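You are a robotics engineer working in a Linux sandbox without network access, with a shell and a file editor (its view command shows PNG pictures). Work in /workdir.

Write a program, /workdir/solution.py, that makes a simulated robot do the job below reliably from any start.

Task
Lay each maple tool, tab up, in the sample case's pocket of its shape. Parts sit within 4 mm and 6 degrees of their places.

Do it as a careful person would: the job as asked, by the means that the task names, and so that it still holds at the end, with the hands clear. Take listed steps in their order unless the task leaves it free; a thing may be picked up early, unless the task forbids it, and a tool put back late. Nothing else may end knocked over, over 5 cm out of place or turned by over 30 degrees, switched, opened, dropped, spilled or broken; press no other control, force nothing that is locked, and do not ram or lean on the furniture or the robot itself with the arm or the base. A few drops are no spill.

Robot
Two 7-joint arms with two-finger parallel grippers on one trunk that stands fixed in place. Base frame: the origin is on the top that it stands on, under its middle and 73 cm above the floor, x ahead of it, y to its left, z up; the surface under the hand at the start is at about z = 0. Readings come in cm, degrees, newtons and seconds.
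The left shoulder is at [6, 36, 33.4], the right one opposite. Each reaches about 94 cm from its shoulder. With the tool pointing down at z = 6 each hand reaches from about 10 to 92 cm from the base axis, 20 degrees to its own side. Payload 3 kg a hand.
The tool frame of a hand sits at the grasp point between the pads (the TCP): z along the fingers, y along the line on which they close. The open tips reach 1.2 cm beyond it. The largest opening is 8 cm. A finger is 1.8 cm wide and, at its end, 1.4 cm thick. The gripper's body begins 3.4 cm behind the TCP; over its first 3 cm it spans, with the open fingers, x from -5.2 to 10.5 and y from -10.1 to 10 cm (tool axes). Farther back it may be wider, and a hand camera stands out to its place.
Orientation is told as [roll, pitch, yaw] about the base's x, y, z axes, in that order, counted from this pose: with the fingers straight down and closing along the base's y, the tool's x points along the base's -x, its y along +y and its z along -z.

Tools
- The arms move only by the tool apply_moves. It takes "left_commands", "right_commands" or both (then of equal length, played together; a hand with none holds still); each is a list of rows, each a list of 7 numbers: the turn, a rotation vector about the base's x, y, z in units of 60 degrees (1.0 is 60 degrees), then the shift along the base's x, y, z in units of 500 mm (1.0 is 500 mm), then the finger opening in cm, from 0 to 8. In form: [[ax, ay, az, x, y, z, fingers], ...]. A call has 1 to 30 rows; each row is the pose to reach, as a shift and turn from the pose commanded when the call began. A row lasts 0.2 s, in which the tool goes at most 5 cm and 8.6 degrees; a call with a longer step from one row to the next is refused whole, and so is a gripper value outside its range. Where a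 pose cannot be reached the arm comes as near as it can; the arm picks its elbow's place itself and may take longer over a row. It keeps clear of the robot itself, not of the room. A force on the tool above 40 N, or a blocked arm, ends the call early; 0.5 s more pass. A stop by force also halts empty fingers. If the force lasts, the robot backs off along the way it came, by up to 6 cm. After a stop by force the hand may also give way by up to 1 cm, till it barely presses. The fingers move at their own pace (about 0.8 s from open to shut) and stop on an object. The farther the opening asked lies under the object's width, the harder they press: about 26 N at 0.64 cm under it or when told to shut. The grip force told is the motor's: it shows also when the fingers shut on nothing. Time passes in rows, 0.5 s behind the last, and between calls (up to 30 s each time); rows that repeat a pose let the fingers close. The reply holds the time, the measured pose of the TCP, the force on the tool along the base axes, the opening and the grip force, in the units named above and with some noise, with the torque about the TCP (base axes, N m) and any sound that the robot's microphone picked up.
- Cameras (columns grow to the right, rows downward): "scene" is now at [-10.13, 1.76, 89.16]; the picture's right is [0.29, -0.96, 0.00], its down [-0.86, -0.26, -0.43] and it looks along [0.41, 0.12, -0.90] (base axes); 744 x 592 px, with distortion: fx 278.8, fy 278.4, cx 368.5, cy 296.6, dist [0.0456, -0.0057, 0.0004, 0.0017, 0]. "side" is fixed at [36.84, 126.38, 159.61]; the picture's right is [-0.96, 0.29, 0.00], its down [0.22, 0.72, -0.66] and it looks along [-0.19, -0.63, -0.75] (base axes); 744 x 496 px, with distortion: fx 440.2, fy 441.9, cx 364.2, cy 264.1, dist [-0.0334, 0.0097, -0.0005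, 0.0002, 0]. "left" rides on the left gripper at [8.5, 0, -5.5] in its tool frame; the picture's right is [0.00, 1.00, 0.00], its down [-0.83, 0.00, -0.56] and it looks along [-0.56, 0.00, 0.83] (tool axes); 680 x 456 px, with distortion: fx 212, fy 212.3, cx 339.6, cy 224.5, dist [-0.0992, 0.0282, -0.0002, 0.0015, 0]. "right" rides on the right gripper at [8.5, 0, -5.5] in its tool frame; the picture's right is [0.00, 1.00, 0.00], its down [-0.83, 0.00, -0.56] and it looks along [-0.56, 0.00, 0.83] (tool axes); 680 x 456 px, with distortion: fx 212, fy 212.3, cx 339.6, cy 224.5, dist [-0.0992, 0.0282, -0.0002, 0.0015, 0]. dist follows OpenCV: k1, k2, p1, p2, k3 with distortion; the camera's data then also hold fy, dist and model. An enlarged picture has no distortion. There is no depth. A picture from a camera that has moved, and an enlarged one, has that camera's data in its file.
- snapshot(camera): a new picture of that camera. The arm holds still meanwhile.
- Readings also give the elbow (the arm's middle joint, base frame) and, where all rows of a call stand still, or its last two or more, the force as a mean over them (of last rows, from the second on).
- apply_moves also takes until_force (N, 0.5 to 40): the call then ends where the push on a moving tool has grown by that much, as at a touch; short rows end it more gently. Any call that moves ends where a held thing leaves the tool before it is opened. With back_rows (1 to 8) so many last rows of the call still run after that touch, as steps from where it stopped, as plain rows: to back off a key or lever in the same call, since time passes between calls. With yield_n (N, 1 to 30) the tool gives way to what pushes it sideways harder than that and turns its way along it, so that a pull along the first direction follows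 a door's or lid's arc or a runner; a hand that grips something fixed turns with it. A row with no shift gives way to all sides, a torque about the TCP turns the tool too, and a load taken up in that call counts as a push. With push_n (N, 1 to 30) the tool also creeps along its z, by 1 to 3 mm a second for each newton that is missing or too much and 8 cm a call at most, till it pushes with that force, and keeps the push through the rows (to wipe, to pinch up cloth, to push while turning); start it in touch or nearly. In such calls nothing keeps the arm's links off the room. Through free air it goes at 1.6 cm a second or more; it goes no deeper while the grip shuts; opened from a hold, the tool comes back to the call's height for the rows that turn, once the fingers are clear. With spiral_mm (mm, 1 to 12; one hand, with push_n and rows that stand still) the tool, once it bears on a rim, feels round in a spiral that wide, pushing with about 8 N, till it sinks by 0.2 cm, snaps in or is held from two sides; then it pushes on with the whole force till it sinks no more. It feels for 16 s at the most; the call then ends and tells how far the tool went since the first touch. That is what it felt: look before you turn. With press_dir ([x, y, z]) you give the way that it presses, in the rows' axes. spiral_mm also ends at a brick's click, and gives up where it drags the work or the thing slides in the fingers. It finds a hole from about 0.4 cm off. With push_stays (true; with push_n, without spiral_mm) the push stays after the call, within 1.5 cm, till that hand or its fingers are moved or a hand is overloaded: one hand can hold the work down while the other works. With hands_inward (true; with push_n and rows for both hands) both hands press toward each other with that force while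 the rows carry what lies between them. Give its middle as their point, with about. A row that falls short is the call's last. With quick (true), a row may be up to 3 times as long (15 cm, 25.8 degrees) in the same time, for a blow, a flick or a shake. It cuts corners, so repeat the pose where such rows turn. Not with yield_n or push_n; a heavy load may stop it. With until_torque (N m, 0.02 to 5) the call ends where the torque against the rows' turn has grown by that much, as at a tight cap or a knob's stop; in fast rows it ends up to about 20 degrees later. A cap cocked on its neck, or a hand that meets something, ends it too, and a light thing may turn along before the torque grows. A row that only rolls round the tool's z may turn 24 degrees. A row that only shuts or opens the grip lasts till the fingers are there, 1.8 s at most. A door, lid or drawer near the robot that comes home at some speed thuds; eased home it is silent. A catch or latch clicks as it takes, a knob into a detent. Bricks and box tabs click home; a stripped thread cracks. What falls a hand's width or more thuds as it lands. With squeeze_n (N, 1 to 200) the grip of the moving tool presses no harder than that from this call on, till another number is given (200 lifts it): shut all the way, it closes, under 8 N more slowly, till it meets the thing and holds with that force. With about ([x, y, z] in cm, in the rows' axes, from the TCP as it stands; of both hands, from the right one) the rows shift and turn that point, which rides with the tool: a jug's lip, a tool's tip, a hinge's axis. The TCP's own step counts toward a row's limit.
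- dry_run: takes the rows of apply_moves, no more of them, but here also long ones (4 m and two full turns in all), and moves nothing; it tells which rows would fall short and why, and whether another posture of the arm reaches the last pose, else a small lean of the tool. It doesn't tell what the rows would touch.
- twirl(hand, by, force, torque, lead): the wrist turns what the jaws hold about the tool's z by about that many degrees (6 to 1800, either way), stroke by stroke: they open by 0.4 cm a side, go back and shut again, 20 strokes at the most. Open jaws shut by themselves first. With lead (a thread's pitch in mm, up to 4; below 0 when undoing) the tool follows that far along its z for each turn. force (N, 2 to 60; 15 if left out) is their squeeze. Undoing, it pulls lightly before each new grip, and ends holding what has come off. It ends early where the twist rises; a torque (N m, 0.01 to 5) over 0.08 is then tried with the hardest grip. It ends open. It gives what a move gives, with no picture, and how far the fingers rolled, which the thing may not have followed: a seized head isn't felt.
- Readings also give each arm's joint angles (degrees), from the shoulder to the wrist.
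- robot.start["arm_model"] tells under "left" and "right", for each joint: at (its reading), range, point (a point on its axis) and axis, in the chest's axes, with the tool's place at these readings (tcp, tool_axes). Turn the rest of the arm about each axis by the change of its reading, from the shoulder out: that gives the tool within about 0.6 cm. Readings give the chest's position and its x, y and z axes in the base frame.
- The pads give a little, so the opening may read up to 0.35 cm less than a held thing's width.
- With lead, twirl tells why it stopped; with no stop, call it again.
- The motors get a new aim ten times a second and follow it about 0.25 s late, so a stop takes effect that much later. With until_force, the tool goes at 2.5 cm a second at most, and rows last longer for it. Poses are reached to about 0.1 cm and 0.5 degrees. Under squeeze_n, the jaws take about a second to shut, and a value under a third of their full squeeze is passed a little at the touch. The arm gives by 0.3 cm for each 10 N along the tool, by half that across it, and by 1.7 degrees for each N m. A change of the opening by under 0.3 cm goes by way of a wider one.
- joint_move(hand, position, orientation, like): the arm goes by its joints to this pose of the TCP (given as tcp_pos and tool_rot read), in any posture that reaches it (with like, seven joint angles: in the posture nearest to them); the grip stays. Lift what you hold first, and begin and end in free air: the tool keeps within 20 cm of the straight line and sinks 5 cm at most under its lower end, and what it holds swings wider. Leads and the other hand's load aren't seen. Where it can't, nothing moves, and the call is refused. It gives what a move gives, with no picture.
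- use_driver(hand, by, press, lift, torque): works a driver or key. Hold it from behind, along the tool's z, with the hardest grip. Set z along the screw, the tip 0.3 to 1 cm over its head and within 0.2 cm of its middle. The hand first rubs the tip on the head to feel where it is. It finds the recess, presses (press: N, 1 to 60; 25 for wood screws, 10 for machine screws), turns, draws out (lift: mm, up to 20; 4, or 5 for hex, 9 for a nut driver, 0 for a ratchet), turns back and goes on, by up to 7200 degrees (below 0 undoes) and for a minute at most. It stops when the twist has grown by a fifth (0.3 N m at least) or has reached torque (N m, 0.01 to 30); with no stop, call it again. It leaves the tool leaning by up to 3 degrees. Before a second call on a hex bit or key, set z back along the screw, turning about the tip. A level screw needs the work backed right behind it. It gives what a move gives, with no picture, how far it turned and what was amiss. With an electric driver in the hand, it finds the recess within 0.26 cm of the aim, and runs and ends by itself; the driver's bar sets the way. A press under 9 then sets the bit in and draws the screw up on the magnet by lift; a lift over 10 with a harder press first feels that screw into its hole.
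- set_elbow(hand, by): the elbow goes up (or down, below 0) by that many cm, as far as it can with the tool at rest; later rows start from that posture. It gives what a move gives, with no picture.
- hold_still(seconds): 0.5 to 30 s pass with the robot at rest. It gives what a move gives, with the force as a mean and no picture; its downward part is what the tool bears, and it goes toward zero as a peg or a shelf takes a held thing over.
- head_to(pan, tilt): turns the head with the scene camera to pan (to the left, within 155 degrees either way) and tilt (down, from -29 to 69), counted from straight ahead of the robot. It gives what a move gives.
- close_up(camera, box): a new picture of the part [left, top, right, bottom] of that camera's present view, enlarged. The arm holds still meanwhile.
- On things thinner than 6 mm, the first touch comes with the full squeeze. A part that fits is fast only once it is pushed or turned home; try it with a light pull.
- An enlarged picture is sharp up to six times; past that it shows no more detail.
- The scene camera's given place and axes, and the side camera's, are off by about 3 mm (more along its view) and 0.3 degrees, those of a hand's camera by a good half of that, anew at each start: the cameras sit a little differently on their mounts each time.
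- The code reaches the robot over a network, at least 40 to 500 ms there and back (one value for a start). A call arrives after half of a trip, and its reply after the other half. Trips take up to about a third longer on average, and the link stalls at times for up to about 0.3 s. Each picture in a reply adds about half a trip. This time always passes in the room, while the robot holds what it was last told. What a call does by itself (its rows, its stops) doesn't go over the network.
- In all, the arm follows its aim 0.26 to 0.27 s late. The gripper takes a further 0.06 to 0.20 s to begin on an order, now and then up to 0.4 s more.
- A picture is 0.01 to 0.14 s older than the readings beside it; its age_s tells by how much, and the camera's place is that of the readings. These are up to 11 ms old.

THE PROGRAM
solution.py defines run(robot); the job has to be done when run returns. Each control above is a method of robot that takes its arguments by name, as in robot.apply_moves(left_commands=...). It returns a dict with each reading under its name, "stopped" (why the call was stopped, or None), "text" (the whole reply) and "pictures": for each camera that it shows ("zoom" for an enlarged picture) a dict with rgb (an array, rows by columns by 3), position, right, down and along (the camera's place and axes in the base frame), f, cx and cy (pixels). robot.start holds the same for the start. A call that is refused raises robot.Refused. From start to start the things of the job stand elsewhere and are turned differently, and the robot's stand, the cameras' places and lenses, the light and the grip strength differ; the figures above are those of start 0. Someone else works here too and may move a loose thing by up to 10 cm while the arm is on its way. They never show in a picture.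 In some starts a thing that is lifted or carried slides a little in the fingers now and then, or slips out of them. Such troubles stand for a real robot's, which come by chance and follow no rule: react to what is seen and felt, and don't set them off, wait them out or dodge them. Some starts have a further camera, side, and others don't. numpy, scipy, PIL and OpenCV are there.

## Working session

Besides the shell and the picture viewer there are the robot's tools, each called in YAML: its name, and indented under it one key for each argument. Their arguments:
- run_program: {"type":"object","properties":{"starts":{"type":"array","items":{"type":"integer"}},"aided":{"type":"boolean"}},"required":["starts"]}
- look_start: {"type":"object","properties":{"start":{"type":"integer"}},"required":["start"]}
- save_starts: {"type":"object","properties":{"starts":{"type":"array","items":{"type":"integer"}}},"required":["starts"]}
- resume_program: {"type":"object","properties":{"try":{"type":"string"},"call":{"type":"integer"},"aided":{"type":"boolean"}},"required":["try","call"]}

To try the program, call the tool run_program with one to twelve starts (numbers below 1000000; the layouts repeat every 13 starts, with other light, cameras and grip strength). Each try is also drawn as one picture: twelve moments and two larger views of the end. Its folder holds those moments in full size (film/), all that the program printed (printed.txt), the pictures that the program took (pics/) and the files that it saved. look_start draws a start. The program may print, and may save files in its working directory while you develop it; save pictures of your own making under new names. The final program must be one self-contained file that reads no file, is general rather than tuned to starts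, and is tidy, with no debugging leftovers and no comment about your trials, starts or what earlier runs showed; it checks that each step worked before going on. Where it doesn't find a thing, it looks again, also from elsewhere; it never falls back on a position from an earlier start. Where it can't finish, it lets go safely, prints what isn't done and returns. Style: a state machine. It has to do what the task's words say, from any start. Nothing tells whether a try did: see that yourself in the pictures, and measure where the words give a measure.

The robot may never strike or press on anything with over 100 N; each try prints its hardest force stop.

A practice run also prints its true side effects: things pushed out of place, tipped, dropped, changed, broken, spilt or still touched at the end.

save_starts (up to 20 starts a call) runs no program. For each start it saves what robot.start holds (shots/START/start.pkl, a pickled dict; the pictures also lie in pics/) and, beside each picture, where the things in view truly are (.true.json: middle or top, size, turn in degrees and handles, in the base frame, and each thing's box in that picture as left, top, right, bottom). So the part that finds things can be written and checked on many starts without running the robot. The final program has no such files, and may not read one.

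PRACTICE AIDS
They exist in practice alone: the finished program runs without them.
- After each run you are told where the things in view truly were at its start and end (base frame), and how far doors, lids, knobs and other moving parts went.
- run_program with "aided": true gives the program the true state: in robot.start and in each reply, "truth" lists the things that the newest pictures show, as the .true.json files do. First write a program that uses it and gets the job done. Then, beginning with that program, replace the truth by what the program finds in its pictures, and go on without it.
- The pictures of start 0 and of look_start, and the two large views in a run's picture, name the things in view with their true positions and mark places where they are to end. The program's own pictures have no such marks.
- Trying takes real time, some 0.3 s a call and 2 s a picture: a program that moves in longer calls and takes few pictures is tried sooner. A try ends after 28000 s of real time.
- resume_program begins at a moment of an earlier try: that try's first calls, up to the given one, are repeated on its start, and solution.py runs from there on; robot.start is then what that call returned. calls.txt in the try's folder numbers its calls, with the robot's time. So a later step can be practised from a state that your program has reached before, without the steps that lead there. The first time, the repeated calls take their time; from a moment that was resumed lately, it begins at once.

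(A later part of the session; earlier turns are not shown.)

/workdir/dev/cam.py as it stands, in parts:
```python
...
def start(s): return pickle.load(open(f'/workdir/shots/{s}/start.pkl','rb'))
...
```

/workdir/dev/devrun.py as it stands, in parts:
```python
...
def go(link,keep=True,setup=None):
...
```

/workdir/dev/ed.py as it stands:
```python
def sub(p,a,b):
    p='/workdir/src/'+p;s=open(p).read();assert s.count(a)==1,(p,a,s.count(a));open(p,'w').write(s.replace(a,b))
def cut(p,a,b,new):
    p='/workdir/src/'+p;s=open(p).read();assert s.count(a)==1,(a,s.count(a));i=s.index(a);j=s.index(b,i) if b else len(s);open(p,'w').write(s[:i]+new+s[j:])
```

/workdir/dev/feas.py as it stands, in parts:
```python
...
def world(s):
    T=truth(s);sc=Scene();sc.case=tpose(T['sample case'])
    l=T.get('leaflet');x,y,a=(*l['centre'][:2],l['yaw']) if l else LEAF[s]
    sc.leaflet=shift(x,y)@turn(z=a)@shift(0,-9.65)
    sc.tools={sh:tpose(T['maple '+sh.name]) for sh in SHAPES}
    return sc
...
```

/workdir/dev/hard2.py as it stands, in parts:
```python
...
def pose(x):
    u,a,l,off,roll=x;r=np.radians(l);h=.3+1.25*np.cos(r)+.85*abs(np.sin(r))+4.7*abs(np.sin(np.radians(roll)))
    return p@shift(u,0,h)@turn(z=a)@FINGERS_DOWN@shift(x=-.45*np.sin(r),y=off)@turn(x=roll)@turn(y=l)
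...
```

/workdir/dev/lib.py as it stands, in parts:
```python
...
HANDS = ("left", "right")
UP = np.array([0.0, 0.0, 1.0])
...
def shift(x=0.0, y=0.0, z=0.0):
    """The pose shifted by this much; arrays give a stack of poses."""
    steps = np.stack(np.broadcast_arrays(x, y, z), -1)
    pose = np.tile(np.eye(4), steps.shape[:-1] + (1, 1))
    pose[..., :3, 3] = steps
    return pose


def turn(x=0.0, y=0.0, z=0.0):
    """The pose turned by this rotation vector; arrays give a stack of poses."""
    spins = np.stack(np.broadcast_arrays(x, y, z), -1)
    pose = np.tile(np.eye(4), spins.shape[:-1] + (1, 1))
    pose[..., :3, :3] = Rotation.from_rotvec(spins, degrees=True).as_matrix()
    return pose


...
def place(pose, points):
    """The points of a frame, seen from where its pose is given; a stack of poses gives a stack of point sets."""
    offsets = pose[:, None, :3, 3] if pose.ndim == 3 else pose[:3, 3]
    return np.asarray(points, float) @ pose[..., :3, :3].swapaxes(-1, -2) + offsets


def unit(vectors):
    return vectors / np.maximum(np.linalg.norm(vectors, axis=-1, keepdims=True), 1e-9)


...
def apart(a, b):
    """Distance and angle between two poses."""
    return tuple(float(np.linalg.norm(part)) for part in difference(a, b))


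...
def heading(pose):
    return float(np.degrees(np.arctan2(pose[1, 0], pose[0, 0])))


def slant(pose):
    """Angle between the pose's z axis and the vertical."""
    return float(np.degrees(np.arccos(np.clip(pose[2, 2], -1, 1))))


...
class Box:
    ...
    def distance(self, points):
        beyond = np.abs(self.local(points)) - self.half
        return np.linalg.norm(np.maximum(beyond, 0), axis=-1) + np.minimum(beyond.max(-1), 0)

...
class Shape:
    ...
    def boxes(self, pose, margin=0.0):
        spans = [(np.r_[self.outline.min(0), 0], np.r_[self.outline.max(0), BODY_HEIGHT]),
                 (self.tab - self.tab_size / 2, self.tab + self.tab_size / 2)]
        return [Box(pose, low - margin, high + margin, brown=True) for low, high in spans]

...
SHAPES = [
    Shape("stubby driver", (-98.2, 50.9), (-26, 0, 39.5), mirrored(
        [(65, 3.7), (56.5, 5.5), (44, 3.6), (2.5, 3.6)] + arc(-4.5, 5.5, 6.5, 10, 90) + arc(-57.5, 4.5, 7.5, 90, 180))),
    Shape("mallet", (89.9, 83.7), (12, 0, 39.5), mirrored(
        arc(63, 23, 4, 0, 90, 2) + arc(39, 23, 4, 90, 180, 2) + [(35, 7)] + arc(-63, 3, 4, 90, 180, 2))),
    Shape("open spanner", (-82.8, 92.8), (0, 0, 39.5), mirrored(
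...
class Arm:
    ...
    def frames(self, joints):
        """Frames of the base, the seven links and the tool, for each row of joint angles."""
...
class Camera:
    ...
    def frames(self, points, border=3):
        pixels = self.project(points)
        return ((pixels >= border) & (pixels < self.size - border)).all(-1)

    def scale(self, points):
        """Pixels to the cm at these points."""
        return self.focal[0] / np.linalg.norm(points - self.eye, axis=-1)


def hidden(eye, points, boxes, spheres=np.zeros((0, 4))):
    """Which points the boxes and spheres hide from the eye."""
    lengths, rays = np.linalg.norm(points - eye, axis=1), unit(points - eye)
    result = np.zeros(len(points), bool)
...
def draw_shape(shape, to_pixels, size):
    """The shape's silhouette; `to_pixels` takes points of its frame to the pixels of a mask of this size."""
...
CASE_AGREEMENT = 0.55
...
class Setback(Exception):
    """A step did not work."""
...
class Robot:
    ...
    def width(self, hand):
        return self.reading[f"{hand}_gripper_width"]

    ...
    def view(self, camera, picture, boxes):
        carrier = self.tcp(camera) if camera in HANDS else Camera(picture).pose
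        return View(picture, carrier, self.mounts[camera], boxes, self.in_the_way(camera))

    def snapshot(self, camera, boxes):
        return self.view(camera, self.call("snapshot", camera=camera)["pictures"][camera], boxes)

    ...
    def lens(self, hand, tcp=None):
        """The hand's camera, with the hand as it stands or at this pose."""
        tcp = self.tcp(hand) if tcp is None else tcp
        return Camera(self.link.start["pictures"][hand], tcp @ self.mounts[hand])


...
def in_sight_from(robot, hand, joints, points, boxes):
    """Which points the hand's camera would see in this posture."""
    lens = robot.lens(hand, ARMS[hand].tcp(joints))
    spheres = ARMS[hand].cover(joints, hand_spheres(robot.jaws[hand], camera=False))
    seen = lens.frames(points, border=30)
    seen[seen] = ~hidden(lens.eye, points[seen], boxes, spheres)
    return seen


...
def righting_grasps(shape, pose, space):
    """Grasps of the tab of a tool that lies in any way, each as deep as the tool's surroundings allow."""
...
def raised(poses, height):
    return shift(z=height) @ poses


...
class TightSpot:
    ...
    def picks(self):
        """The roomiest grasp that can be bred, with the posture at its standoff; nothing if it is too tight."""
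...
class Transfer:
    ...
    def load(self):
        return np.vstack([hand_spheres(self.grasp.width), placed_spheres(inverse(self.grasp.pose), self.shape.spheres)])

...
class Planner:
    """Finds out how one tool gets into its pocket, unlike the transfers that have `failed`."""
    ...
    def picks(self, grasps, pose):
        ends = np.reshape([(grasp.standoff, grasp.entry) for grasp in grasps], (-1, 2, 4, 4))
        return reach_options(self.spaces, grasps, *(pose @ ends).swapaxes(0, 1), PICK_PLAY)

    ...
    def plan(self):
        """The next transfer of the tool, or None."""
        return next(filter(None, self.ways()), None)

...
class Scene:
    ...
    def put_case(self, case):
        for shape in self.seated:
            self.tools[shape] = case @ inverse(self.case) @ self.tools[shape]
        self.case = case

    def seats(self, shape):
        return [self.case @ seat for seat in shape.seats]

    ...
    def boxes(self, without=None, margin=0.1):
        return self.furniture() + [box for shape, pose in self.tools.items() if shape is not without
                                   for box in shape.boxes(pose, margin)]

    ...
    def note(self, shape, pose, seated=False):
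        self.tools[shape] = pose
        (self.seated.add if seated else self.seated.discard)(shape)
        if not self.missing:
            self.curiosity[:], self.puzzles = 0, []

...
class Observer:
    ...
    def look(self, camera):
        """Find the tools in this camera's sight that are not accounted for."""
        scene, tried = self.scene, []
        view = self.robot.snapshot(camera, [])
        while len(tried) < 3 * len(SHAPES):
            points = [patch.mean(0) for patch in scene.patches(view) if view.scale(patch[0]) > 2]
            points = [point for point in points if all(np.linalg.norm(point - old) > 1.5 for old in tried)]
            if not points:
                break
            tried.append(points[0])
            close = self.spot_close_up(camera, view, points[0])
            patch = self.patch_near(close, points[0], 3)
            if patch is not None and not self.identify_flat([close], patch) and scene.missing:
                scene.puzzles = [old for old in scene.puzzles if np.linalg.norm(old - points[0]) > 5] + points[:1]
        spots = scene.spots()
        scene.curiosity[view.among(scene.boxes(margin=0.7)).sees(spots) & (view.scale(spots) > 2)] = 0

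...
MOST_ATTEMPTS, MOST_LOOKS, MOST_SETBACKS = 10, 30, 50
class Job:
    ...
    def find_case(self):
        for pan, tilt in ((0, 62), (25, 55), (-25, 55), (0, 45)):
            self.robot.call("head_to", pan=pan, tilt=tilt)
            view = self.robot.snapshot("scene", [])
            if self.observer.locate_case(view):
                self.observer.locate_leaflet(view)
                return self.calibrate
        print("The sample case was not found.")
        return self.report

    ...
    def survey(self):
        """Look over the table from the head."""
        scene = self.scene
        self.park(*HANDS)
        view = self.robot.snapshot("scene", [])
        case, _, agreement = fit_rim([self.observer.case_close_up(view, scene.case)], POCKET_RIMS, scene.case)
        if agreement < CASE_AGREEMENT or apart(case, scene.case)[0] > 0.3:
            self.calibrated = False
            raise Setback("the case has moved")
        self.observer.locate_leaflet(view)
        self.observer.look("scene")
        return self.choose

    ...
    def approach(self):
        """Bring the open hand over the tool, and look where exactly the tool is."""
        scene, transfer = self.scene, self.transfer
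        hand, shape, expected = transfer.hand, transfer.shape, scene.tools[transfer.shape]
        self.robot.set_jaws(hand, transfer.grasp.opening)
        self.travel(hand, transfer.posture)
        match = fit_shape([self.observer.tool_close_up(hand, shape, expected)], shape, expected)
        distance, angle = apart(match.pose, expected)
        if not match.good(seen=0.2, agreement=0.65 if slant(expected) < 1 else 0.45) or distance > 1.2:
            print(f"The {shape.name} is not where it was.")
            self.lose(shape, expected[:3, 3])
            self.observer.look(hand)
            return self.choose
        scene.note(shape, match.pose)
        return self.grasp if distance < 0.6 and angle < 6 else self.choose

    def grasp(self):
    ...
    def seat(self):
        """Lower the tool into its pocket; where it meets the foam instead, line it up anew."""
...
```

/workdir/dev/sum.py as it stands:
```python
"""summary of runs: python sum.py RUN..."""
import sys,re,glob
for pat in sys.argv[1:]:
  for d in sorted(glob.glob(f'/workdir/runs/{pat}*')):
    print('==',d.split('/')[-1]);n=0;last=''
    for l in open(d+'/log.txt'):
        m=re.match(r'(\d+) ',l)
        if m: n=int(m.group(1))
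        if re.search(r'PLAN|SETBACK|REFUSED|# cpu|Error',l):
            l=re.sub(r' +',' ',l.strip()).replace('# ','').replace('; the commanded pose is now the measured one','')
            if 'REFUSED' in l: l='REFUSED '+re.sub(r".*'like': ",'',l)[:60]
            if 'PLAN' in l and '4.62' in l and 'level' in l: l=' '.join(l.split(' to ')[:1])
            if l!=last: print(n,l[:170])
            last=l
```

View /workdir/v/a.png

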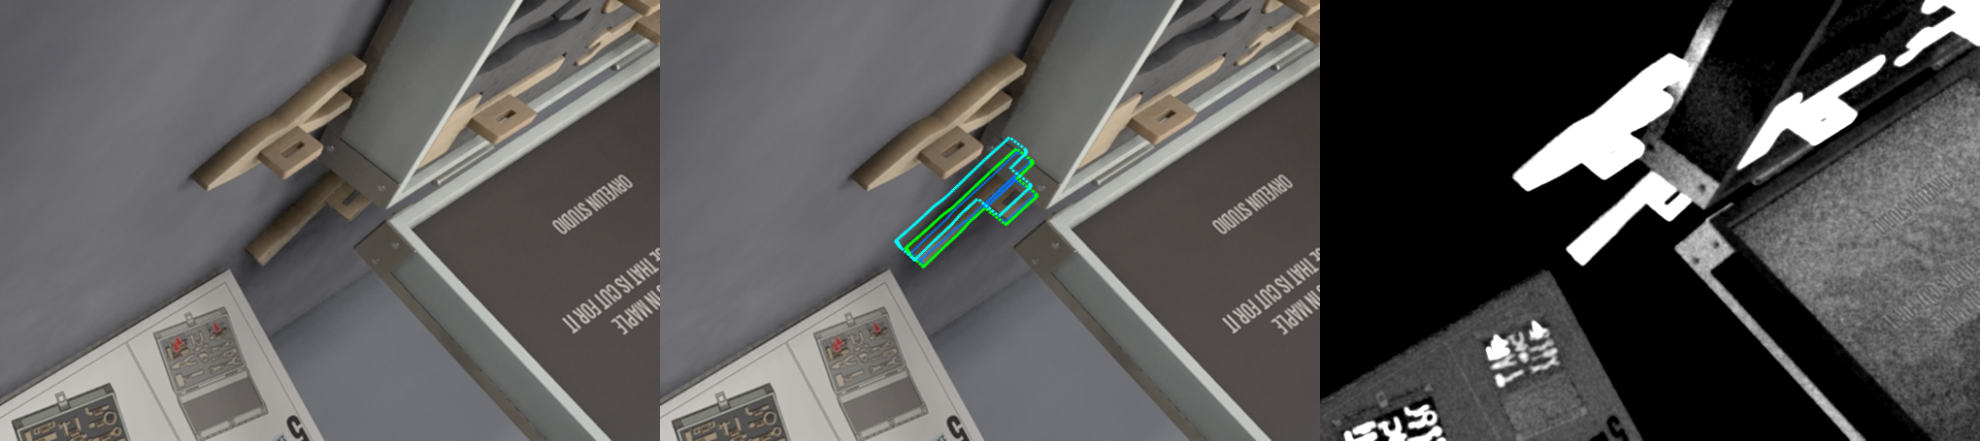

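```bash
cd /workdir/dev; export OMP_NUM_THREADS=1 OPENBLAS_NUM_THREADS=1; cat > e1.py <<'EOF'
from ed import *
sub('30_vision.py','''        return self.focal[0] / np.linalg.norm(points - self.eye, axis=-1)
''','''        return self.focal[0] / np.linalg.norm(points - self.eye, axis=-1)

    def resolves(self, points):
        """Which points of the ground are seen from near enough, and steeply enough, to tell where they are."""
        return self.scale(points) * unit(self.eye - points)[..., 2] > 1.4
''')
sub('58_observer.py','if view.scale(patch[0]) > 2]','if view.resolves(patch).any()]')
sub('58_observer.py','& (view.scale(spots) > 2)]','& view.resolves(spots)]')
sub('45_look.py','seen = lens.frames(points, border=30)','seen = lens.frames(points, border=30) & lens.resolves(points)')
sub('60_job.py','''                return self.calibrate
''','''                return self.survey if self.calibrated else self.calibrate
''')
sub('60_job.py','''        if agreement < CASE_AGREEMENT or apart(case, scene.case)[0] > 0.3:
            self.calibrated = False
            raise Setback("the case has moved")
''','''        if agreement < CASE_AGREEMENT:
            print("The sample case is not where it was.")
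            self.setbacks += 1
            return self.find_case if self.setbacks < MOST_SETBACKS else self.report
        if apart(case, scene.case)[0] > 0.25:
            scene.put_case(case)
''')
sub('60_job.py','''                scene.note(shape, match.pose)
                return self.choose
        self.lose''','''                scene.note(shape, match.pose)
                return self.survey if self.failed[shape] else self.choose
        self.lose''')
EOF
python e1.py; python build.py; cat > exp.py <<'EOF'
"""runs from a resumed moment"""
import devrun,pickle
from lib import *
def resumed(link,run,setup=None):
    link.start=dict(link.start);link.start['pictures']={h:link.snapshot(camera=h)['pictures'][h] for h in HANDS}
    def s(J,l):
        M=pickle.load(open(f'/workdir/runs/{run}/mounts.pkl','rb'))
        for h in HANDS: J.robot.jaws[h]=round(J.robot.width(h),1)
        l.snapshot(camera='scene');J.scene.case=M.pop('case');J.robot.mounts.update(M);J.calibrated=True
        for sh in SHAPES:
            t=l.T.get('maple '+sh.name);seat=J.scene.seats(sh)[0]
            if t and abs(t['centre'][2]-6.4)<.15 and np.linalg.norm(seat[:2,3]-t['centre'][:2])<.5: J.scene.note(sh,seat,True)
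        if setup: setup(J,l)
    devrun.go(link,setup=s)
if __name__=='__main__':
    import sys
    for run in sys.argv[1:]:
        O=pickle.load(open(f'/workdir/runs/{run}/out.pkl','rb'));M={o['hand']:o['mount'] for o in O};M['case']=O[-1]['case']
        pickle.dump(M,open(f'/workdir/runs/{run}/mounts.pkl','wb'))
EOF
python exp.py 015_start14 015_start18 015_start21 015_start23
cat > ../solution.py <<'EOF'
import sys; sys.path.insert(0,'/workdir/dev')
import exp
def setup(J,l):
    l.limit=260
    J.inspections=3
def run(link): exp.resumed(link,'015_start14',setup)
EOF
```

```text
(no output)
```

resume_program:
  try: "015_start14"
  call: 559
  aided: true

```text
start 14: the program ran to its end; ended at 1333 s after 145 calls; force stops 0; side effects: none; picture: runs/023_start14/film.png
truly, at the start (base frame, cm): maple open spanner middle [21.9, -36.5, 1.8], turned 150.0 degrees; maple mallet middle [4.6, 20.1, 1.8], turned -108.0 degrees; maple stubby driver middle [11.6, -50.9, 1.8], turned -120.0 degrees; maple tape measure middle [18.6, 29.6, 1.8], turned 45.0 degrees; maple pliers middle [35.6, -40.7, 1.8], turned -93.0 degrees; maple ring spanner middle [19.5, 16.9, 1.8], turned -31.0 degrees; maple plumb bob middle [35.0, 33.4, 1.8], turned 85.0 degrees; maple dusting brush middle [52.8, -25.3, 1.8], turned -55.0 degrees; maple magnifier middle [36.8, -59.6, 1.8], turned -59.0 degrees; maple clamp middle [14.2, -3.1, 1.8], turned 96.0 degrees; maple try square middle [41.9, 14.9, 1.8], turned -79.0 degrees; maple angle key middle [24.1, -51.1, 1.8], turned -122.0 degrees; maple pocket level middle [59.0, -4.3, 1.8], turned -92.0 degrees; sample case lid middle [51.9, -10.0, 18.5], turned to 102.0 degrees (shut 0.0, open 102.0);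 sample case middle [32.5, -10.0, 3.2], turned -90.0 degrees; sample case latch middle [18.0, -10.0, 3.7], turned to 125.0 degrees (shut 0.0, open 125.0)
truly, at the end (base frame, cm): maple open spanner middle [41.8, -1.7, 6.4], turned -90.0 degrees; maple mallet middle [40.9, -19.1, 6.4], turned -91.0 degrees; maple stubby driver middle [37.6, -0.3, 6.4], turned -90.0 degrees; maple tape measure middle [35.6, -10.0, 6.4], turned -90.0 degrees; maple pliers middle [34.5, -20.0, 6.4], turned -90.0 degrees; maple ring spanner middle [33.7, -0.1, 6.4], turned -90.0 degrees; maple plumb bob middle [31.1, -9.7, 6.4], turned -90.0 degrees; maple dusting brush middle [30.3, -20.6, 6.4], turned -90.0 degrees; maple magnifier middle [28.6, 0.9, 6.4], turned -91.0 degrees; maple clamp middle [26.6, -10.5, 6.4], turned -90.0 degrees; maple try square middle [25.6, -20.9, 6.4], turned -90.0 degrees; maple angle key middle [23.8, 0.5, 6.4], turned -90.0 degrees; maple pocket level middle [23.7, -18.7, 6.4], turned -90.0 degrees
truly, parts that move: sample case lid turns from 0 (shut) to 102 (open) degrees: 102 at the start, 102 to 102 on the way, 102 at the end; sample case latch turns from 0 (shut) to 125 (open) degrees: 125 at the start, 125 to 125 on the way, 125 at the end
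The pliers is in its pocket.
The dusting brush is in its pocket.
All tools are in their pockets.
```

```bash
cd /workdir; python dev/sum.py 023; n=$(grep -n "PLAN dusting" runs/023_start14/log.txt | head -1 | cut -d: -f1); tail -n +$n runs/023_start14/log.txt | grep -v close_up | sed -E "s/\{'position.*\} ->/->/; s/ None//; s/ +/ /g" | cut -c1-190 | head -56
```

```text
== 023_start14
35 PLAN pliers left w 0.8 gcost 0.8 slant 10 to [ 34.5 -20. 4.64] [ 52. 60. 19. 69. -18. 44. -189.] level cpu 1.3
72 PLAN dusting brush right w 2.0 gcost 14.6 slant 12 to [ 43.97 -60.03 0. ] [ 119. -51. -119. 130. -51. 47. -64.] JOINTS cpu 74.1
114 PLAN dusting brush right w 0.8 gcost 2.5 slant 30 to [ 30.3 -20.5 4.64] [-17. 25. -7. 126. -20. 54. -25.] level cpu 1.1
140 cpu 90.667445701
 # PLAN dusting brush right w 2.0 gcost 14.6 slant 12 to [ 43.97 -60.03 0. ] [ 119. -51. -119. 130. -51. 47. -64.] JOINTS cpu 74.1
 # STATE approach dusting brush
73 1223.9 apply_moves right {'rows': 2, 'last': [0.0, 0.0, 0.0, 0.0, 0.0, 0.0, 7.91]} -> [14.26, -82.78, 39.96] [-0.2, 0.0, -80.1] [-76.3, -15.1, -3.3, 125.0, -1.1, 70.0, 1.0] 7.94 [-0.1, -0
74 1226.2 joint_move left -> [35.48, -11.53, 27.19] [-18.2, 8.8, 93.4] [31.2, 0.3, 28.6, 132.5, -23.2, 33.3, -187.5] 1.65 [0.6, -0.2, -0.5] 
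75 1228.2 joint_move left -> [34.04, 0.38, 37.52] [-34.4, 13.5, 101.7] [34.9, -31.0, 21.9, 149.8, -26.8, 37.2, -179.4] 1.65 [-0.1, -0.1, 0.1] 
76 1230.6 joint_move left -> [52.05, 30.46, 38.69] [-0.1, 25.2, -140.4] [-3.6, -25.6, 14.7, 141.5, -17.4, 48.2, -119.9] 1.65 [-0.5, -0.6, 0.0] 
77 1233.7 joint_move left -> [43.62, 64.33, 39.34] [11.7, 5.3, -28.7] [-42.2, -20.3, 7.8, 133.3, -8.4, 58.9, -60.2] 1.65 [-0.2, 0.0, 0.4] 
78 1236.1 joint_move left -> [14.21, 82.73, 40.03] [-0.2, -0.1, 80.3] [-77.4, -15.2, -2.5, 125.1, -0.4, 69.9, 0.7] 1.65 [-0.6, -0.5, 0.0] 
79 1238.9 joint_move right -> [29.09, -78.41, 45.49] [-3.6, -9.0, -36.5] [-31.6, -22.6, -25.7, 124.2, -10.8, 66.9, -16.1] 7.94 [0.6, 0.3, 0.8] 
80 1241.2 joint_move right -> [43.01, -70.06, 45.67] [-6.7, -13.7, 7.6] [14.3, -31.1, -48.8, 123.7, -21.4, 63.8, -32.7] 7.94 [0.2, 0.3, 0.4] 
81 1243.5 joint_move right -> [56.1, -55.14, 38.78] [-7.3, -14.6, 52.0] [56.5, -36.3, -69.8, 123.5, -28.0, 59.2, -52.0] 7.94 [0.7, 0.5, -0.4] 
82 1245.8 joint_move right -> [61.36, -31.13, 25.57] [-4.1, -13.5, 98.5] [102.4, -45.0, -92.9, 122.8, -38.7, 56.4, -68.8] 7.94 [0.3, 0.7, -0.8] 
83 1247.2 joint_move right -> [60.14, -29.39, 19.18] [0.3, -13.8, 109.1] [110.5, -49.3, -100.9, 121.9, -42.0, 58.4, -76.8] 7.94 [1.1, -0.3, -0.6] 
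84 1248.2 joint_move right -> [59.72, -30.1, 18.34] [1.5, -13.5, 107.8] [110.4, -48.5, -102.1, 122.5, -41.5, 58.1, -76.4] 7.94 [-0.2, 0.0, 0.3] 
85 1249.2 joint_move right -> [58.94, -30.13, 17.72] [0.8, -12.6, 105.2] [108.9, -48.0, -101.8, 125.2, -43.5, 55.5, -72.5] 7.94 [-0.4, -0.5, 0.9] 
86 1250.3 joint_move right -> [57.8, -29.9, 15.85] [2.2, -12.7, 104.0] [109.5, -48.2, -103.7, 126.9, -44.4, 54.1, -70.8] 7.94 [-0.4, -0.6, -1.1] 
87 1251.3 joint_move right -> [56.97, -30.28, 13.61] [3.9, -13.0, 103.2] [110.1, -50.6, -105.8, 127.3, -46.8, 54.4, -69.4] 7.94 [-0.2, 0.2, -0.1] 
88 1252.3 joint_move right -> [56.16, -29.58, 11.87] [6.1, -14.3, 100.2] [111.7, -51.8, -108.1, 127.7, -46.5, 53.4, -66.9] 7.94 [-0.3, -0.3, 0.1] 
89 1253.4 joint_move right -> [55.76, -29.75, 10.46] [4.5, -14.0, 101.5] [111.8, -52.1, -109.9, 129.2, -49.2, 50.5, -66.9] 7.94 [-0.2, -0.3, 0.3] 
90 1254.5 joint_move right -> [54.96, -29.5, 8.52] [6.0, -12.6, 100.7] [115.4, -50.0, -114.0, 129.7, -48.6, 48.3, -66.0] 7.94 [0.2, 0.3, -0.6] 
91 1255.6 joint_move right -> [54.83, -29.56, 6.83] [5.3, -11.5, 100.6] [117.2, -50.3, -116.8, 130.0, -51.5, 45.8, -64.0] 7.94 [-0.3, 0.1, 0.4] 
92 1256.6 joint_move right -> [54.01, -29.47, 5.41] [7.3, -11.8, 100.2] [118.3, -51.5, -118.4, 129.8, -51.6, 46.5, -63.9] 7.94 [-0.6, -0.2, 0.6] 
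 # fit dusting brush view 21 ag 0.94 seen 1.00 moved [-0.09 0.04 -0. 0. -0. 0.28] err [-0.08 0.07 -0. 0. -0. 0.21] tilt 0
 # STATE grasp dusting brush
dry right {'rows': 3, 'last': [-0.1, 0.31, 0.37, -0.12, 0.07, 0.04, 7.91]} every row is in reach
94 1258.3 apply_moves right {'rows': 1, 'last': [-0.1, 0.31, 0.37, -0.29, 0.09, -1.23, 7.91]} -> [53.74, -29.32, 4.2] [8.0, -11.5, 100.5] [119.9, -52.5, -120.1, 129.2, -52.7, 46.4, -63.5] 7.
95 1259.9 apply_moves right {'rows': 4, 'last': [0.32, -0.31, -0.08, -0.28, -0.04, -1.91, 7.91], 'until_force': 6.0} -> [53.48, -29.37, 2.31] [7.8, -11.9, 100.6] [121.1, -54.2, -122.6, 128.9
96 1261.7 apply_moves right {'rows': 2, 'last': [0.0, 0.0, 0.0, 0.0, 0.0, 0.0, 0.0]} -> [53.49, -29.39, 2.26] [7.8, -11.8, 100.7] [121.2, -54.2, -122.7, 128.8, -55.0, 44.5, -62.8] 1.89 [-0.9
 # fit dusting brush view 22 SINK ag 0.10 seen 0.97 moved [-0. -0. 0.15 -0. 0. -0. ] err [ 0.22 0.22 0.12 -1.88 7.24 -4.93] tilt 7
 # fit dusting brush view 22 ag 0.92 seen 0.90 moved [-0.57 0.02 -0. 0. -0. 4.95] err [-0.35 0.24 -0.03 -2.19 7.15 0.01] tilt 7
 # fit dusting brush view 22 ag 0.92 seen 0.91 moved [-0.68 0.35 -0. 0. 0. -3.24] err [-0.3 0.38 -0.07 -1.12 4.87 -0.45] tilt 7
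 # fit dusting brush view 22 ag 0.73 seen 0.91 moved [ -0.78 0.46 -0. 0. 0. -11.47] err [-0.23 0.4 -0.08 -0.38 2.48 -0.97] tilt 7
 # fit dusting brush view 22 ag 0.51 seen 0.92 moved [ -0.9 0.36 -0. 0. 0. -18.77] err [-0.18 0.33 -0.05 0. -0. -0.56] tilt 7
98 1263.6 apply_moves right {'rows': 3, 'last': [-0.01, -0.17, -0.24, 0.4, -0.01, 3.19, 0.0]} -> [53.82, -29.42, 5.49] [7.6, -11.9, 100.4] [117.9, -51.8, -117.9, 129.9, -51.8, 47.0, -63.9] 1
 # STATE carry dusting brush
99 1266.8 joint_move right -> [54.08, -29.12, 6.96] [8.6, -14.0, 99.7] [115.7, -53.3, -114.8, 129.2, -49.7, 50.1, -64.8] 1.89 [-0.9, 0.1, -0.3] 
100 1267.9 joint_move right -> [55.07, -29.02, 8.56] [6.3, -13.5, 99.8] [113.4, -55.0, -111.4, 128.9, -52.7, 51.5, -62.6] 1.89 [-0.9, 0.6, -0.6] 
101 1269.0 joint_move right -> [56.5, -30.15, 10.74] [4.5, -11.9, 100.7] [112.4, -52.1, -109.6, 127.9, -50.9, 52.1, -64.7] 1.89 [0.0, 0.2, -0.3] 
102 1270.1 joint_move right -> [56.7, -30.02, 12.1] [3.2, -12.1, 100.5] [110.8, -51.4, -107.5, 128.6, -50.4, 51.6, -64.5] 1.89 [-0.4, 1.5, -0.3] 
103 1271.2 joint_move right -> [57.36, -29.52, 14.55] [1.9, -11.9, 100.7] [109.5, -50.3, -104.3, 128.3, -48.9, 52.7, -64.5] 1.89 [-0.7, -0.2, -0.4] 
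104 1272.3 joint_move right -> [57.81, -29.73, 15.67] [5.1, -11.8, 101.4] [110.9, -50.5, -103.4, 125.0, -45.8, 58.4, -67.0] 1.89 [0.9, -1.0, 0.9] 
105 1273.4 joint_move right -> [59.06, -29.52, 17.66] [6.4, -10.3, 105.3] [113.4, -50.0, -102.3, 120.6, -44.4, 64.1, -70.7] 1.89 [0.0, 0.4, -1.0] 
106 1274.4 joint_move right -> [59.46, -30.07, 18.84] [7.5, -11.2, 105.5] [113.2, -50.3, -101.4, 118.5, -42.6, 67.0, -72.5] 1.89 [0.0, 0.3, 0.2] 
107 1275.6 joint_move right -> [60.55, -30.09, 23.93] [1.3, -15.3, 104.3] [106.9, -48.9, -95.1, 119.4, -38.0, 63.7, -74.1] 1.89 [0.2, 0.4, 0.0] 
108 1277.9 joint_move right -> [59.33, -39.26, 38.32] [-16.2, -19.8, 86.9] [59.9, -27.3, -62.7, 129.7, -6.8, 46.6, -83.7] 1.89 [-0.7, -0.2, -0.4] 
109 1280.2 joint_move right -> [56.8, -50.35, 27.56] [-13.9, -19.2, 57.6] [14.2, -6.7, -31.5, 140.2, 23.0, 28.7, -91.6] 1.89 [-0.6, 0.4, -0.4] 
110 1282.5 joint_move right -> [39.59, -61.29, 6.29] [-0.3, -11.8, 16.1] [-31.9, 14.6, 0.2, 150.9, 53.5, 10.6, -100.2] 1.89 [0.0, -0.4, 0.5] 
 # STATE set_down dusting brush
111 1287.8 apply_moves right {'rows': 22, 'last': [2.88, 0.57, -4.1, -0.23, -0.31, -4.36, 0.0], 'until_force': 3.0} -> [39.44, -61.65, 2.16] [2.9, -12.1, 11.6] [-36.6, 22.8, 4.4, 146.0, 62.6
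 # STATE release dusting brush
112 1289.3 apply_moves right {'rows': 2, 'last': [0.0, 0.0, 0.0, 0.0, 0.0, 0.0, 2.89]} -> [39.44, -61.6, 2.14] [2.9, -12.1, 11.6] [-36.7, 22.8, 4.5, 146.1, 62.7, 9.8, -106.4] 2.87 [-0.5, 0.5
113 1290.8 apply_moves right {'rows': 4, 'last': [0.0, 0.0, 0.0, 0.0, 0.0, 4.0, 2.89]} -> [39.38, -61.59, 6.2] [2.9, -12.0, 11.6] [-32.1, 14.6, -1.4, 150.2, 51.8, 13.9, -95.6] 2.87 [0.2, -0.
 # fit dusting brush view 23 ag 1.00 seen 1.00 moved [-0.26 -0.16 -0. -0. -0. -0.03] err [ 0.01 0.11 -0. -0. -0. 0.15] tilt 0
 # STATE choose dusting brush
 # PLAN dusting brush right w 0.8 gcost 2.5 slant 30 to [ 30.3 -20.5 4.64] [-17. 25. -7. 126. -20. 54. -25.] level cpu 1.1
 # STATE approach dusting brush
```

```bash
cd /workdir/dev; export OMP_NUM_THREADS=1 OPENBLAS_NUM_THREADS=1; cat > right.py <<'EOF'
from feas import *
from scipy.spatial import ConvexHull
def com(sh):
    m=draw_shape(sh,lambda p:p[:,1::-1]*20+200,(400,400));pl=np.argwhere(m)/20-10;A=len(pl)/400*1.5;T=sh.tab_size.prod()*.85
    return (np.r_[pl.mean(0),.75]*A+sh.tab*T)/(A+T)
def settle_down(sh,d):
    """gravity direction in the tool frame after toppling"""
    P=sh.corners-com(sh);d=unit(d)
    for k in range(4000):
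        h=P@d;w=np.exp((h-h.max())/.004);g=(w@P)/w.sum();g-=d*(g@d);d=unit(d-.002*g/max(np.linalg.norm(g),.3))
    return d
def rest(sh,pose):
    d0=-pose[2,:3];d=settle_down(sh,d0);ax=np.cross(d,d0);a=np.degrees(np.arctan2(np.linalg.norm(ax),d@d0))
    p=pose@turn(*a*unit(ax))
    if slant(p)<2: return shift(*p[:2,3])@turn(z=heading(p))
    return raised(p,-place(p,sh.corners)[:,2].min())
def rests(sh,n=60):
    rng=np.random.default_rng(0);F=[]
    for d in unit(rng.normal(size=(n,3))):
        d=settle_down(sh,d)
        for f in F:
            if f[0]@d>.995: f[1]+=1;break
        else: F.append([d,1])
    return sorted(F,key=lambda f:-f[1])
def lying(sh,d,x,y,yaw):
    ax=np.cross(d,-UP);p=turn(z=yaw)@turn(*np.degrees(np.arctan2(np.linalg.norm(ax),-d[2]))*unit(ax+1e-6));p=shift(x,y)@p
    return raised(p,-place(p,sh.corners)[:,2].min())
if __name__=='__main__':
  rng=np.random.default_rng(int(sys.argv[1]))
  for sh in SHAPES[int(sys.argv[1])%2::2]:
    for d,c in rests(sh):
      if d[2]<-.99 or c<3: continue
      s=rng.integers(13);sc=world(s)
      for o in SHAPES[:SHAPES.index(sh)]: sc.tools[o]=sc.seats(o)[0]
      while 1:
        x,y=rng.uniform([15,-45],[45,45])
        if min(b.distance(np.array([x,y,1.])) for b in sc.boxes(without=sh))>sh.radius and min(np.hypot(x-6,abs(y)-36),np.hypot(x,y))>17: break
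      sc.tools[sh]=lying(sh,d,x,y,rng.uniform(0,360));out=[];t0=time.time()
      for k in range(6):
        p=sc.tools[sh];tr=Planner(sc,sh,[],rng).plan()
        if tr is None: out.append(f'{slant(p):.0f}:NONE');break
        out.append(f"{slant(p):.0f}:{tr.hand[0]}w{tr.grasp.width:.1f}c{tr.grasp.cost:.0f}{'J' if tr.path is None else ''}>{'P' if tr.to_pocket else round(slant(tr.target))}")
        if tr.to_pocket: break
        sc.tools[sh]=rest(sh,tr.target)
      print(s,sh.name,d.round(1),c,round(x),round(y),*out,round(time.time()-t0),flush=True)
EOF
(timeout 560 python right.py 0 > r1.txt 2>&1 & timeout 560 python right.py 1 > r2.txt 2>&1; wait); cat r1.txt r2.txt
```

```text
11 stubby driver [0. 1. 0.] 23 23 -41 90:NONE 0
8 stubby driver [ 0. -1.  0.] 21 39 -45 90:rw4.0c6>0 0:rw4.0c3>P 1
0 stubby driver [0. 0. 1.] 3 39 -38 180:NONE 0
9 open spanner [ 0.  -0.9  0.5] 14 22 -42 121:NONE 0
7 open spanner [0.  0.9 0.5] 12 33 -38 121:lw4.0c7>55 0:lw4.0c4>P 2
5 open spanner [0. 1. 0.] 8 18 23 90:NONE 0
10 open spanner [ 0. -1.  0.] 4 16 -11 90:lw4.0c5>25 0:lw4.0c4>P 6
0 open spanner [0. 0. 1.] 4 24 -18 180:NONE 0
9 pliers [ 0.1 -0.9  0.4] 14 27 27 115:NONE 1
8 pliers [0.1 0.9 0.4] 9 36 40 115:lw3.1c8>25 0:lw0.8c2>P 2
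9 pliers [0.1 1.  0. ] 8 26 25 90:NONE 0
2 pliers [-0.3 -0.   0.9] 7 39 -44 160:lw0.8c7>55 0:lw0.8c1>P 2
7 pliers [ 0.1 -1.   0. ] 4 35 -7 90:lw3.1c6>0 0:lw0.8c0>P 3
9 magnifier [ 0.2 -0.9  0.3] 15 32 -33 107:rw3.2c11>55 0:rw0.8c0>P 2
5 magnifier [0.2 0.9 0.3] 11 27 -44 107:NONE 0
12 magnifier [ 0.2  1.  -0. ] 10 21 24 89:NONE 0
7 magnifier [-0.4 -0.   0.9] 5 39 -4 158:lw0.8c7>55 0:rw0.8c2>P 2
11 magnifier [ 0.2 -1.   0. ] 4 25 -26 90:NONE 0
6 clamp [-0.  -0.5  0.9] 17 35 12 152:rw3.5c8>90 90:lw3.5c5>0 0:lw3.5c4>P 3
5 clamp [0. 1. 0.] 9 40 38 90:lw3.5c6>25 0:lw3.5c5>P 1
0 clamp [-0.9 -0.   0.5] 6 28 -30 118:NONE 0
12 clamp [0.8 0.5 0.3] 6 37 35 109:lw0.8c6>25 0:lw3.5c3>P 2
9 clamp [-1.  0.  0.] 4 30 -37 90:NONE 1
5 pocket level [0. 1. 0.] 22 22 29 90:lw3.0c7>25 0:lw0.8c1>P 4
0 pocket level [-0. -1.  0.] 19 41 -16 90:lw3.0c7>0 0:lw0.8c2>P 3
11 pocket level [-1. -0.  0.] 3 28 29 90:lw0.8c5>0 0:rw0.8c2>P 3
8 pocket level [-0.7 -0.   0.8] 3 40 32 139:NONE 1
3 try square [-0.  1.  0.] 16 24 -44 90:NONE 0
0 try square [-0.  -0.4  0.9] 14 40 -35 153:NONE 0
12 try square [-0.3 -0.6  0.7] 7 38 34 138:NONE 0
12 try square [-0.4 -0.9  0. ] 3 40 -40 90:NONE 1
6 mallet [-0.   0.7  0.8] 10 28 29 139:NONE 0
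6 mallet [-0.  -0.7  0.8] 9 25 26 139:rw4.0c8>90 90:rw4.0c5>0 0:rw4.0c3>P 5
11 mallet [-0.2  1.   0. ] 7 32 -41 90:rw4.0c13>0 0:rw4.0c9>P 2
8 mallet [-0.2 -0.8  0.6] 4 30 43 124:NONE 0
7 mallet [-0.2 -1.   0. ] 4 34 -8 90:lw4.0c5>0 0:lw4.0c3>P 3
11 mallet [ 0. -0.  1.] 4 28 35 170:NONE 0
11 mallet [-0.2  0.8  0.6] 3 26 -42 124:rw4.0c7>55 0:lw4.0c5>P 3
1 ring spanner [ 0.  -0.9  0.4] 14 29 17 113:NONE 0
6 ring spanner [0.  0.9 0.4] 12 29 6 113:rw4.0c7>55 90:rw4.0c6>0 0:lw0.8c0>P 4
2 ring spanner [0. 1. 0.] 10 37 -40 90:rw4.0c6>0 0:rw0.8c2>P 2
3 ring spanner [ 0. -1.  0.] 6 44 -30 90:lw4.0c5>25 0:lw0.8c2>P 3
3 ring spanner [-0.  0.  1.] 4 16 -20 180:NONE 0
6 tape measure [-0.  -0.8  0.6] 11 31 6 130:rw2.6c7>55 0:lw0.8c1>P 2
2 tape measure [0.9 0.4 0. ] 3 27 -15 90:rw0.8c5>0 0:rw0.8c0>P 3
2 tape measure [-0.9 -0.5  0. ] 3 21 -2 90:NONE 1
9 tape measure [0.9 0.4 0.3] 3 16 -21 108:NONE 0
3 tape measure [-0.8 -0.4  0.4] 3 43 -14 112:NONE 0
12 tape measure [-0.9 -0.1  0.4] 3 28 -40 112:rw0.8c6>25 0:rw0.8c3>P 2
5 tape measure [-0.9  0.3  0.4] 3 38 -33 111:NONE 0
2 tape measure [0.7 0.7 0.4] 3 28 -20 111:NONE 0
1 plumb bob [-0.  1.  0.] 24 38 41 90:lw2.9c9>0 0:rw0.8c1>P 2
11 plumb bob [-0. -1.  0.] 20 42 23 90:NONE 1
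8 plumb bob [-0.8  0.   0.6] 3 29 44 129:lw0.8c6>55 0:lw0.8c2>P 2
6 dusting brush [-0.1  1.   0. ] 24 21 25 90:NONE 0
1 dusting brush [-0.1 -1.   0. ] 19 38 41 90:lw3.0c7>25 0:lw0.8c2>P 2
6 dusting brush [ 0.3 -0.   1. ] 5 35 27 162:lw0.8c8>55 0:lw0.8c1>P 2
11 angle key [0. 1. 0.] 23 25 40 90:rw3.4c9>25 0:rw0.8c0>P 3
6 angle key [-0.3 -0.9  0.3] 17 32 11 109:lw3.4c9>55 90:rw3.4c7>0 0:rw0.8c1>P 4
7 angle key [-0.3 -1.   0. ] 6 26 -21 90:rw3.4c8>25 0:lw3.4c8>P 1
```

```bash
cd /workdir/dev; export OMP_NUM_THREADS=1 OPENBLAS_NUM_THREADS=1; cat > t16.py <<'EOF'
from right import *
rng=np.random.default_rng(1)
for n,d in (('stubby driver',(0,1,0)),('stubby driver',(0,0,1)),('open spanner',(0,-.9,.5)),('try square',(0,-.4,.9)),('try square',(0,1,0)),('mallet',(0,.7,.8)),('tape measure',(.9,.4,.3)),('clamp',(-.9,0,.5))):
    sh=S[n];d=settle_down(sh,np.array(d,float));sc=world(0)
    for o in SHAPES: sc.tools[o]=sc.seats(o)[0]
    out=[]
    for yaw in range(0,360,45):
        p=sc.tools[sh]=lying(sh,d,35,40,yaw);P=Planner(sc,sh,[],rng);G=righting_grasps(sh,p,P.spaces['left']);pk=P.picks(G,p)
        out.append(f'{len(G)}/{len(pk)}')
    print(n,round(slant(p)),out,[(round(g.width,1),round(slant(g.pose@FINGERS_DOWN)),round(180-slant(p@g.pose))) for g in G][:12])
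print(sc.case[:2,3])
EOF
python t16.py
```

```text
stubby driver 90 ['8/6', '0/0', '0/0', '0/0', '0/0', '0/0', '0/0', '2/2'] [(np.float64(4.0), 50, 40), (np.float64(4.0), 40, 50)]
stubby driver 162 ['0/0', '0/0', '0/0', '0/0', '0/0', '0/0', '1/1', '1/1'] [(np.float64(0.8), 110, 52)]
open spanner 121 ['0/0', '0/0', '0/0', '0/0', '5/5', '0/0', '0/0', '0/0'] []
try square 153 ['0/0', '0/0', '0/0', '0/0', '1/1', '0/0', '0/0', '0/0'] []
try square 90 ['7/7', '0/0', '0/0', '0/0', '0/0', '0/0', '0/0', '0/0'] []
mallet 139 ['4/4', '0/0', '0/0', '0/0', '0/0', '0/0', '0/0', '0/0'] []
tape measure 108 ['8/8', '8/8', '1/0', '0/0', '0/0', '0/0', '0/0', '0/0'] []
clamp 118 ['0/0', '0/0', '0/0', '0/0', '0/0', '0/0', '10/10', '1/1'] [(np.float64(0.8), 60, 58)]
[32.5 20. ]
```

```bash
cd /workdir; grep -c "left the tool" runs/*/log.txt | grep -v ":0"; grep -h "left the tool" runs/*/log.txt | grep -v "#" | sed -E "s/\{.*\} ->/->/; s/ +/ /g" | cut -c1-120; cat dev/slides.py | head -30
```

```text
runs/014_start14/log.txt:6
runs/014_start18/log.txt:4
runs/015_start14/log.txt:6
runs/015_start18/log.txt:4
204 374.2 apply_moves right -> [7.23, -65.16, 7.1] [-0.1, -10.0, 30.9] [-74.1, -0.2, -11.2, 169.7, 31.8, 17.2, -147.1] 0
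222 403.2 apply_moves right -> [29.19, -66.06, 12.74] [0.3, 40.0, 10.8] [-41.2, 8.9, 0.9, 142.2, -34.5, 61.8, -25.4] 0.0
344 609.5 apply_moves left -> [23.29, 19.58, 12.67] [0.1, 50.1, -80.7] [46.0, 2.1, 10.9, 154.8, -19.4, 71.8, -9.2] 0.0 [
87 159.6 apply_moves left -> [32.92, 0.98, 13.05] [-0.2, 9.6, -2.2] [-7.7, 11.5, 56.7, 144.4, -4.2, 35.7, 50.4] 0.0 [0.8
471 884.9 apply_moves right -> [28.2, -32.84, 27.73] [-0.1, 30.3, 16.4] [-18.0, -39.7, 27.9, 158.0, 8.9, 88.2, -19.5] 0.
136 257.4 joint_move right -> [4.09, 18.93, 7.29] [0.0, -20.1, 72.3] [81.7, 26.1, 3.9, 131.3, -63.8, 6.8, 75.3] 0.01 [0.
284 529.4 apply_moves right -> [37.57, -35.09, 13.0] [-0.5, 20.2, 96.0] [19.9, -12.6, -15.8, 167.9, -48.1, 32.5, -48.7] 
307 566.5 apply_moves left -> [38.64, -34.14, 12.84] [-0.1, 10.0, 99.6] [48.3, 51.9, 22.4, 76.3, -20.1, 45.9, -186.3] 0.
122 222.9 apply_moves right -> [34.8, -32.03, 12.89] [0.1, 50.4, -90.2] [25.1, -7.1, -40.9, 165.8, 58.4, 54.0, 25.0] 0.0
164 309.4 apply_moves left -> [34.56, -30.64, 12.86] [0.0, -10.1, -66.4] [38.2, 46.7, 34.3, 91.6, -36.2, 42.1, 20.9] 0.0
"""in-hand motion between grasp and seat, from truth"""
from ov import *
import glob
for d in sorted(sum([glob.glob(f'/workdir/runs/{p}*') for p in sys.argv[1:]],[])):
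    run=d.split('/')[-1];O=load(run);g=None;n=0;last=None
    for i,o in enumerate(O):
        if o['tag'] in('grasp','seat') and o['shape']:
            t=o['truth']['maple '+o['shape']];c=place(inverse(o['carrier']),t['centre']);yaw=(t['yaw']-heading(o['carrier'])+180)%360-180
            if o['tag']=='grasp': g=c,yaw;n+=1;last=c;continue
            if np.linalg.norm(c-last)>0.22:
                print(run,i,o['shape'],'hand-frame shift',c-g[0],'world',o['carrier'][:3,:3]@(c-g[0]),'yaw',round(yaw-g[1]),'tilt',t['tilt'],'hand slant',round(180-slant(o['carrier'])));last=c
    print(run,'grasps',n)
```

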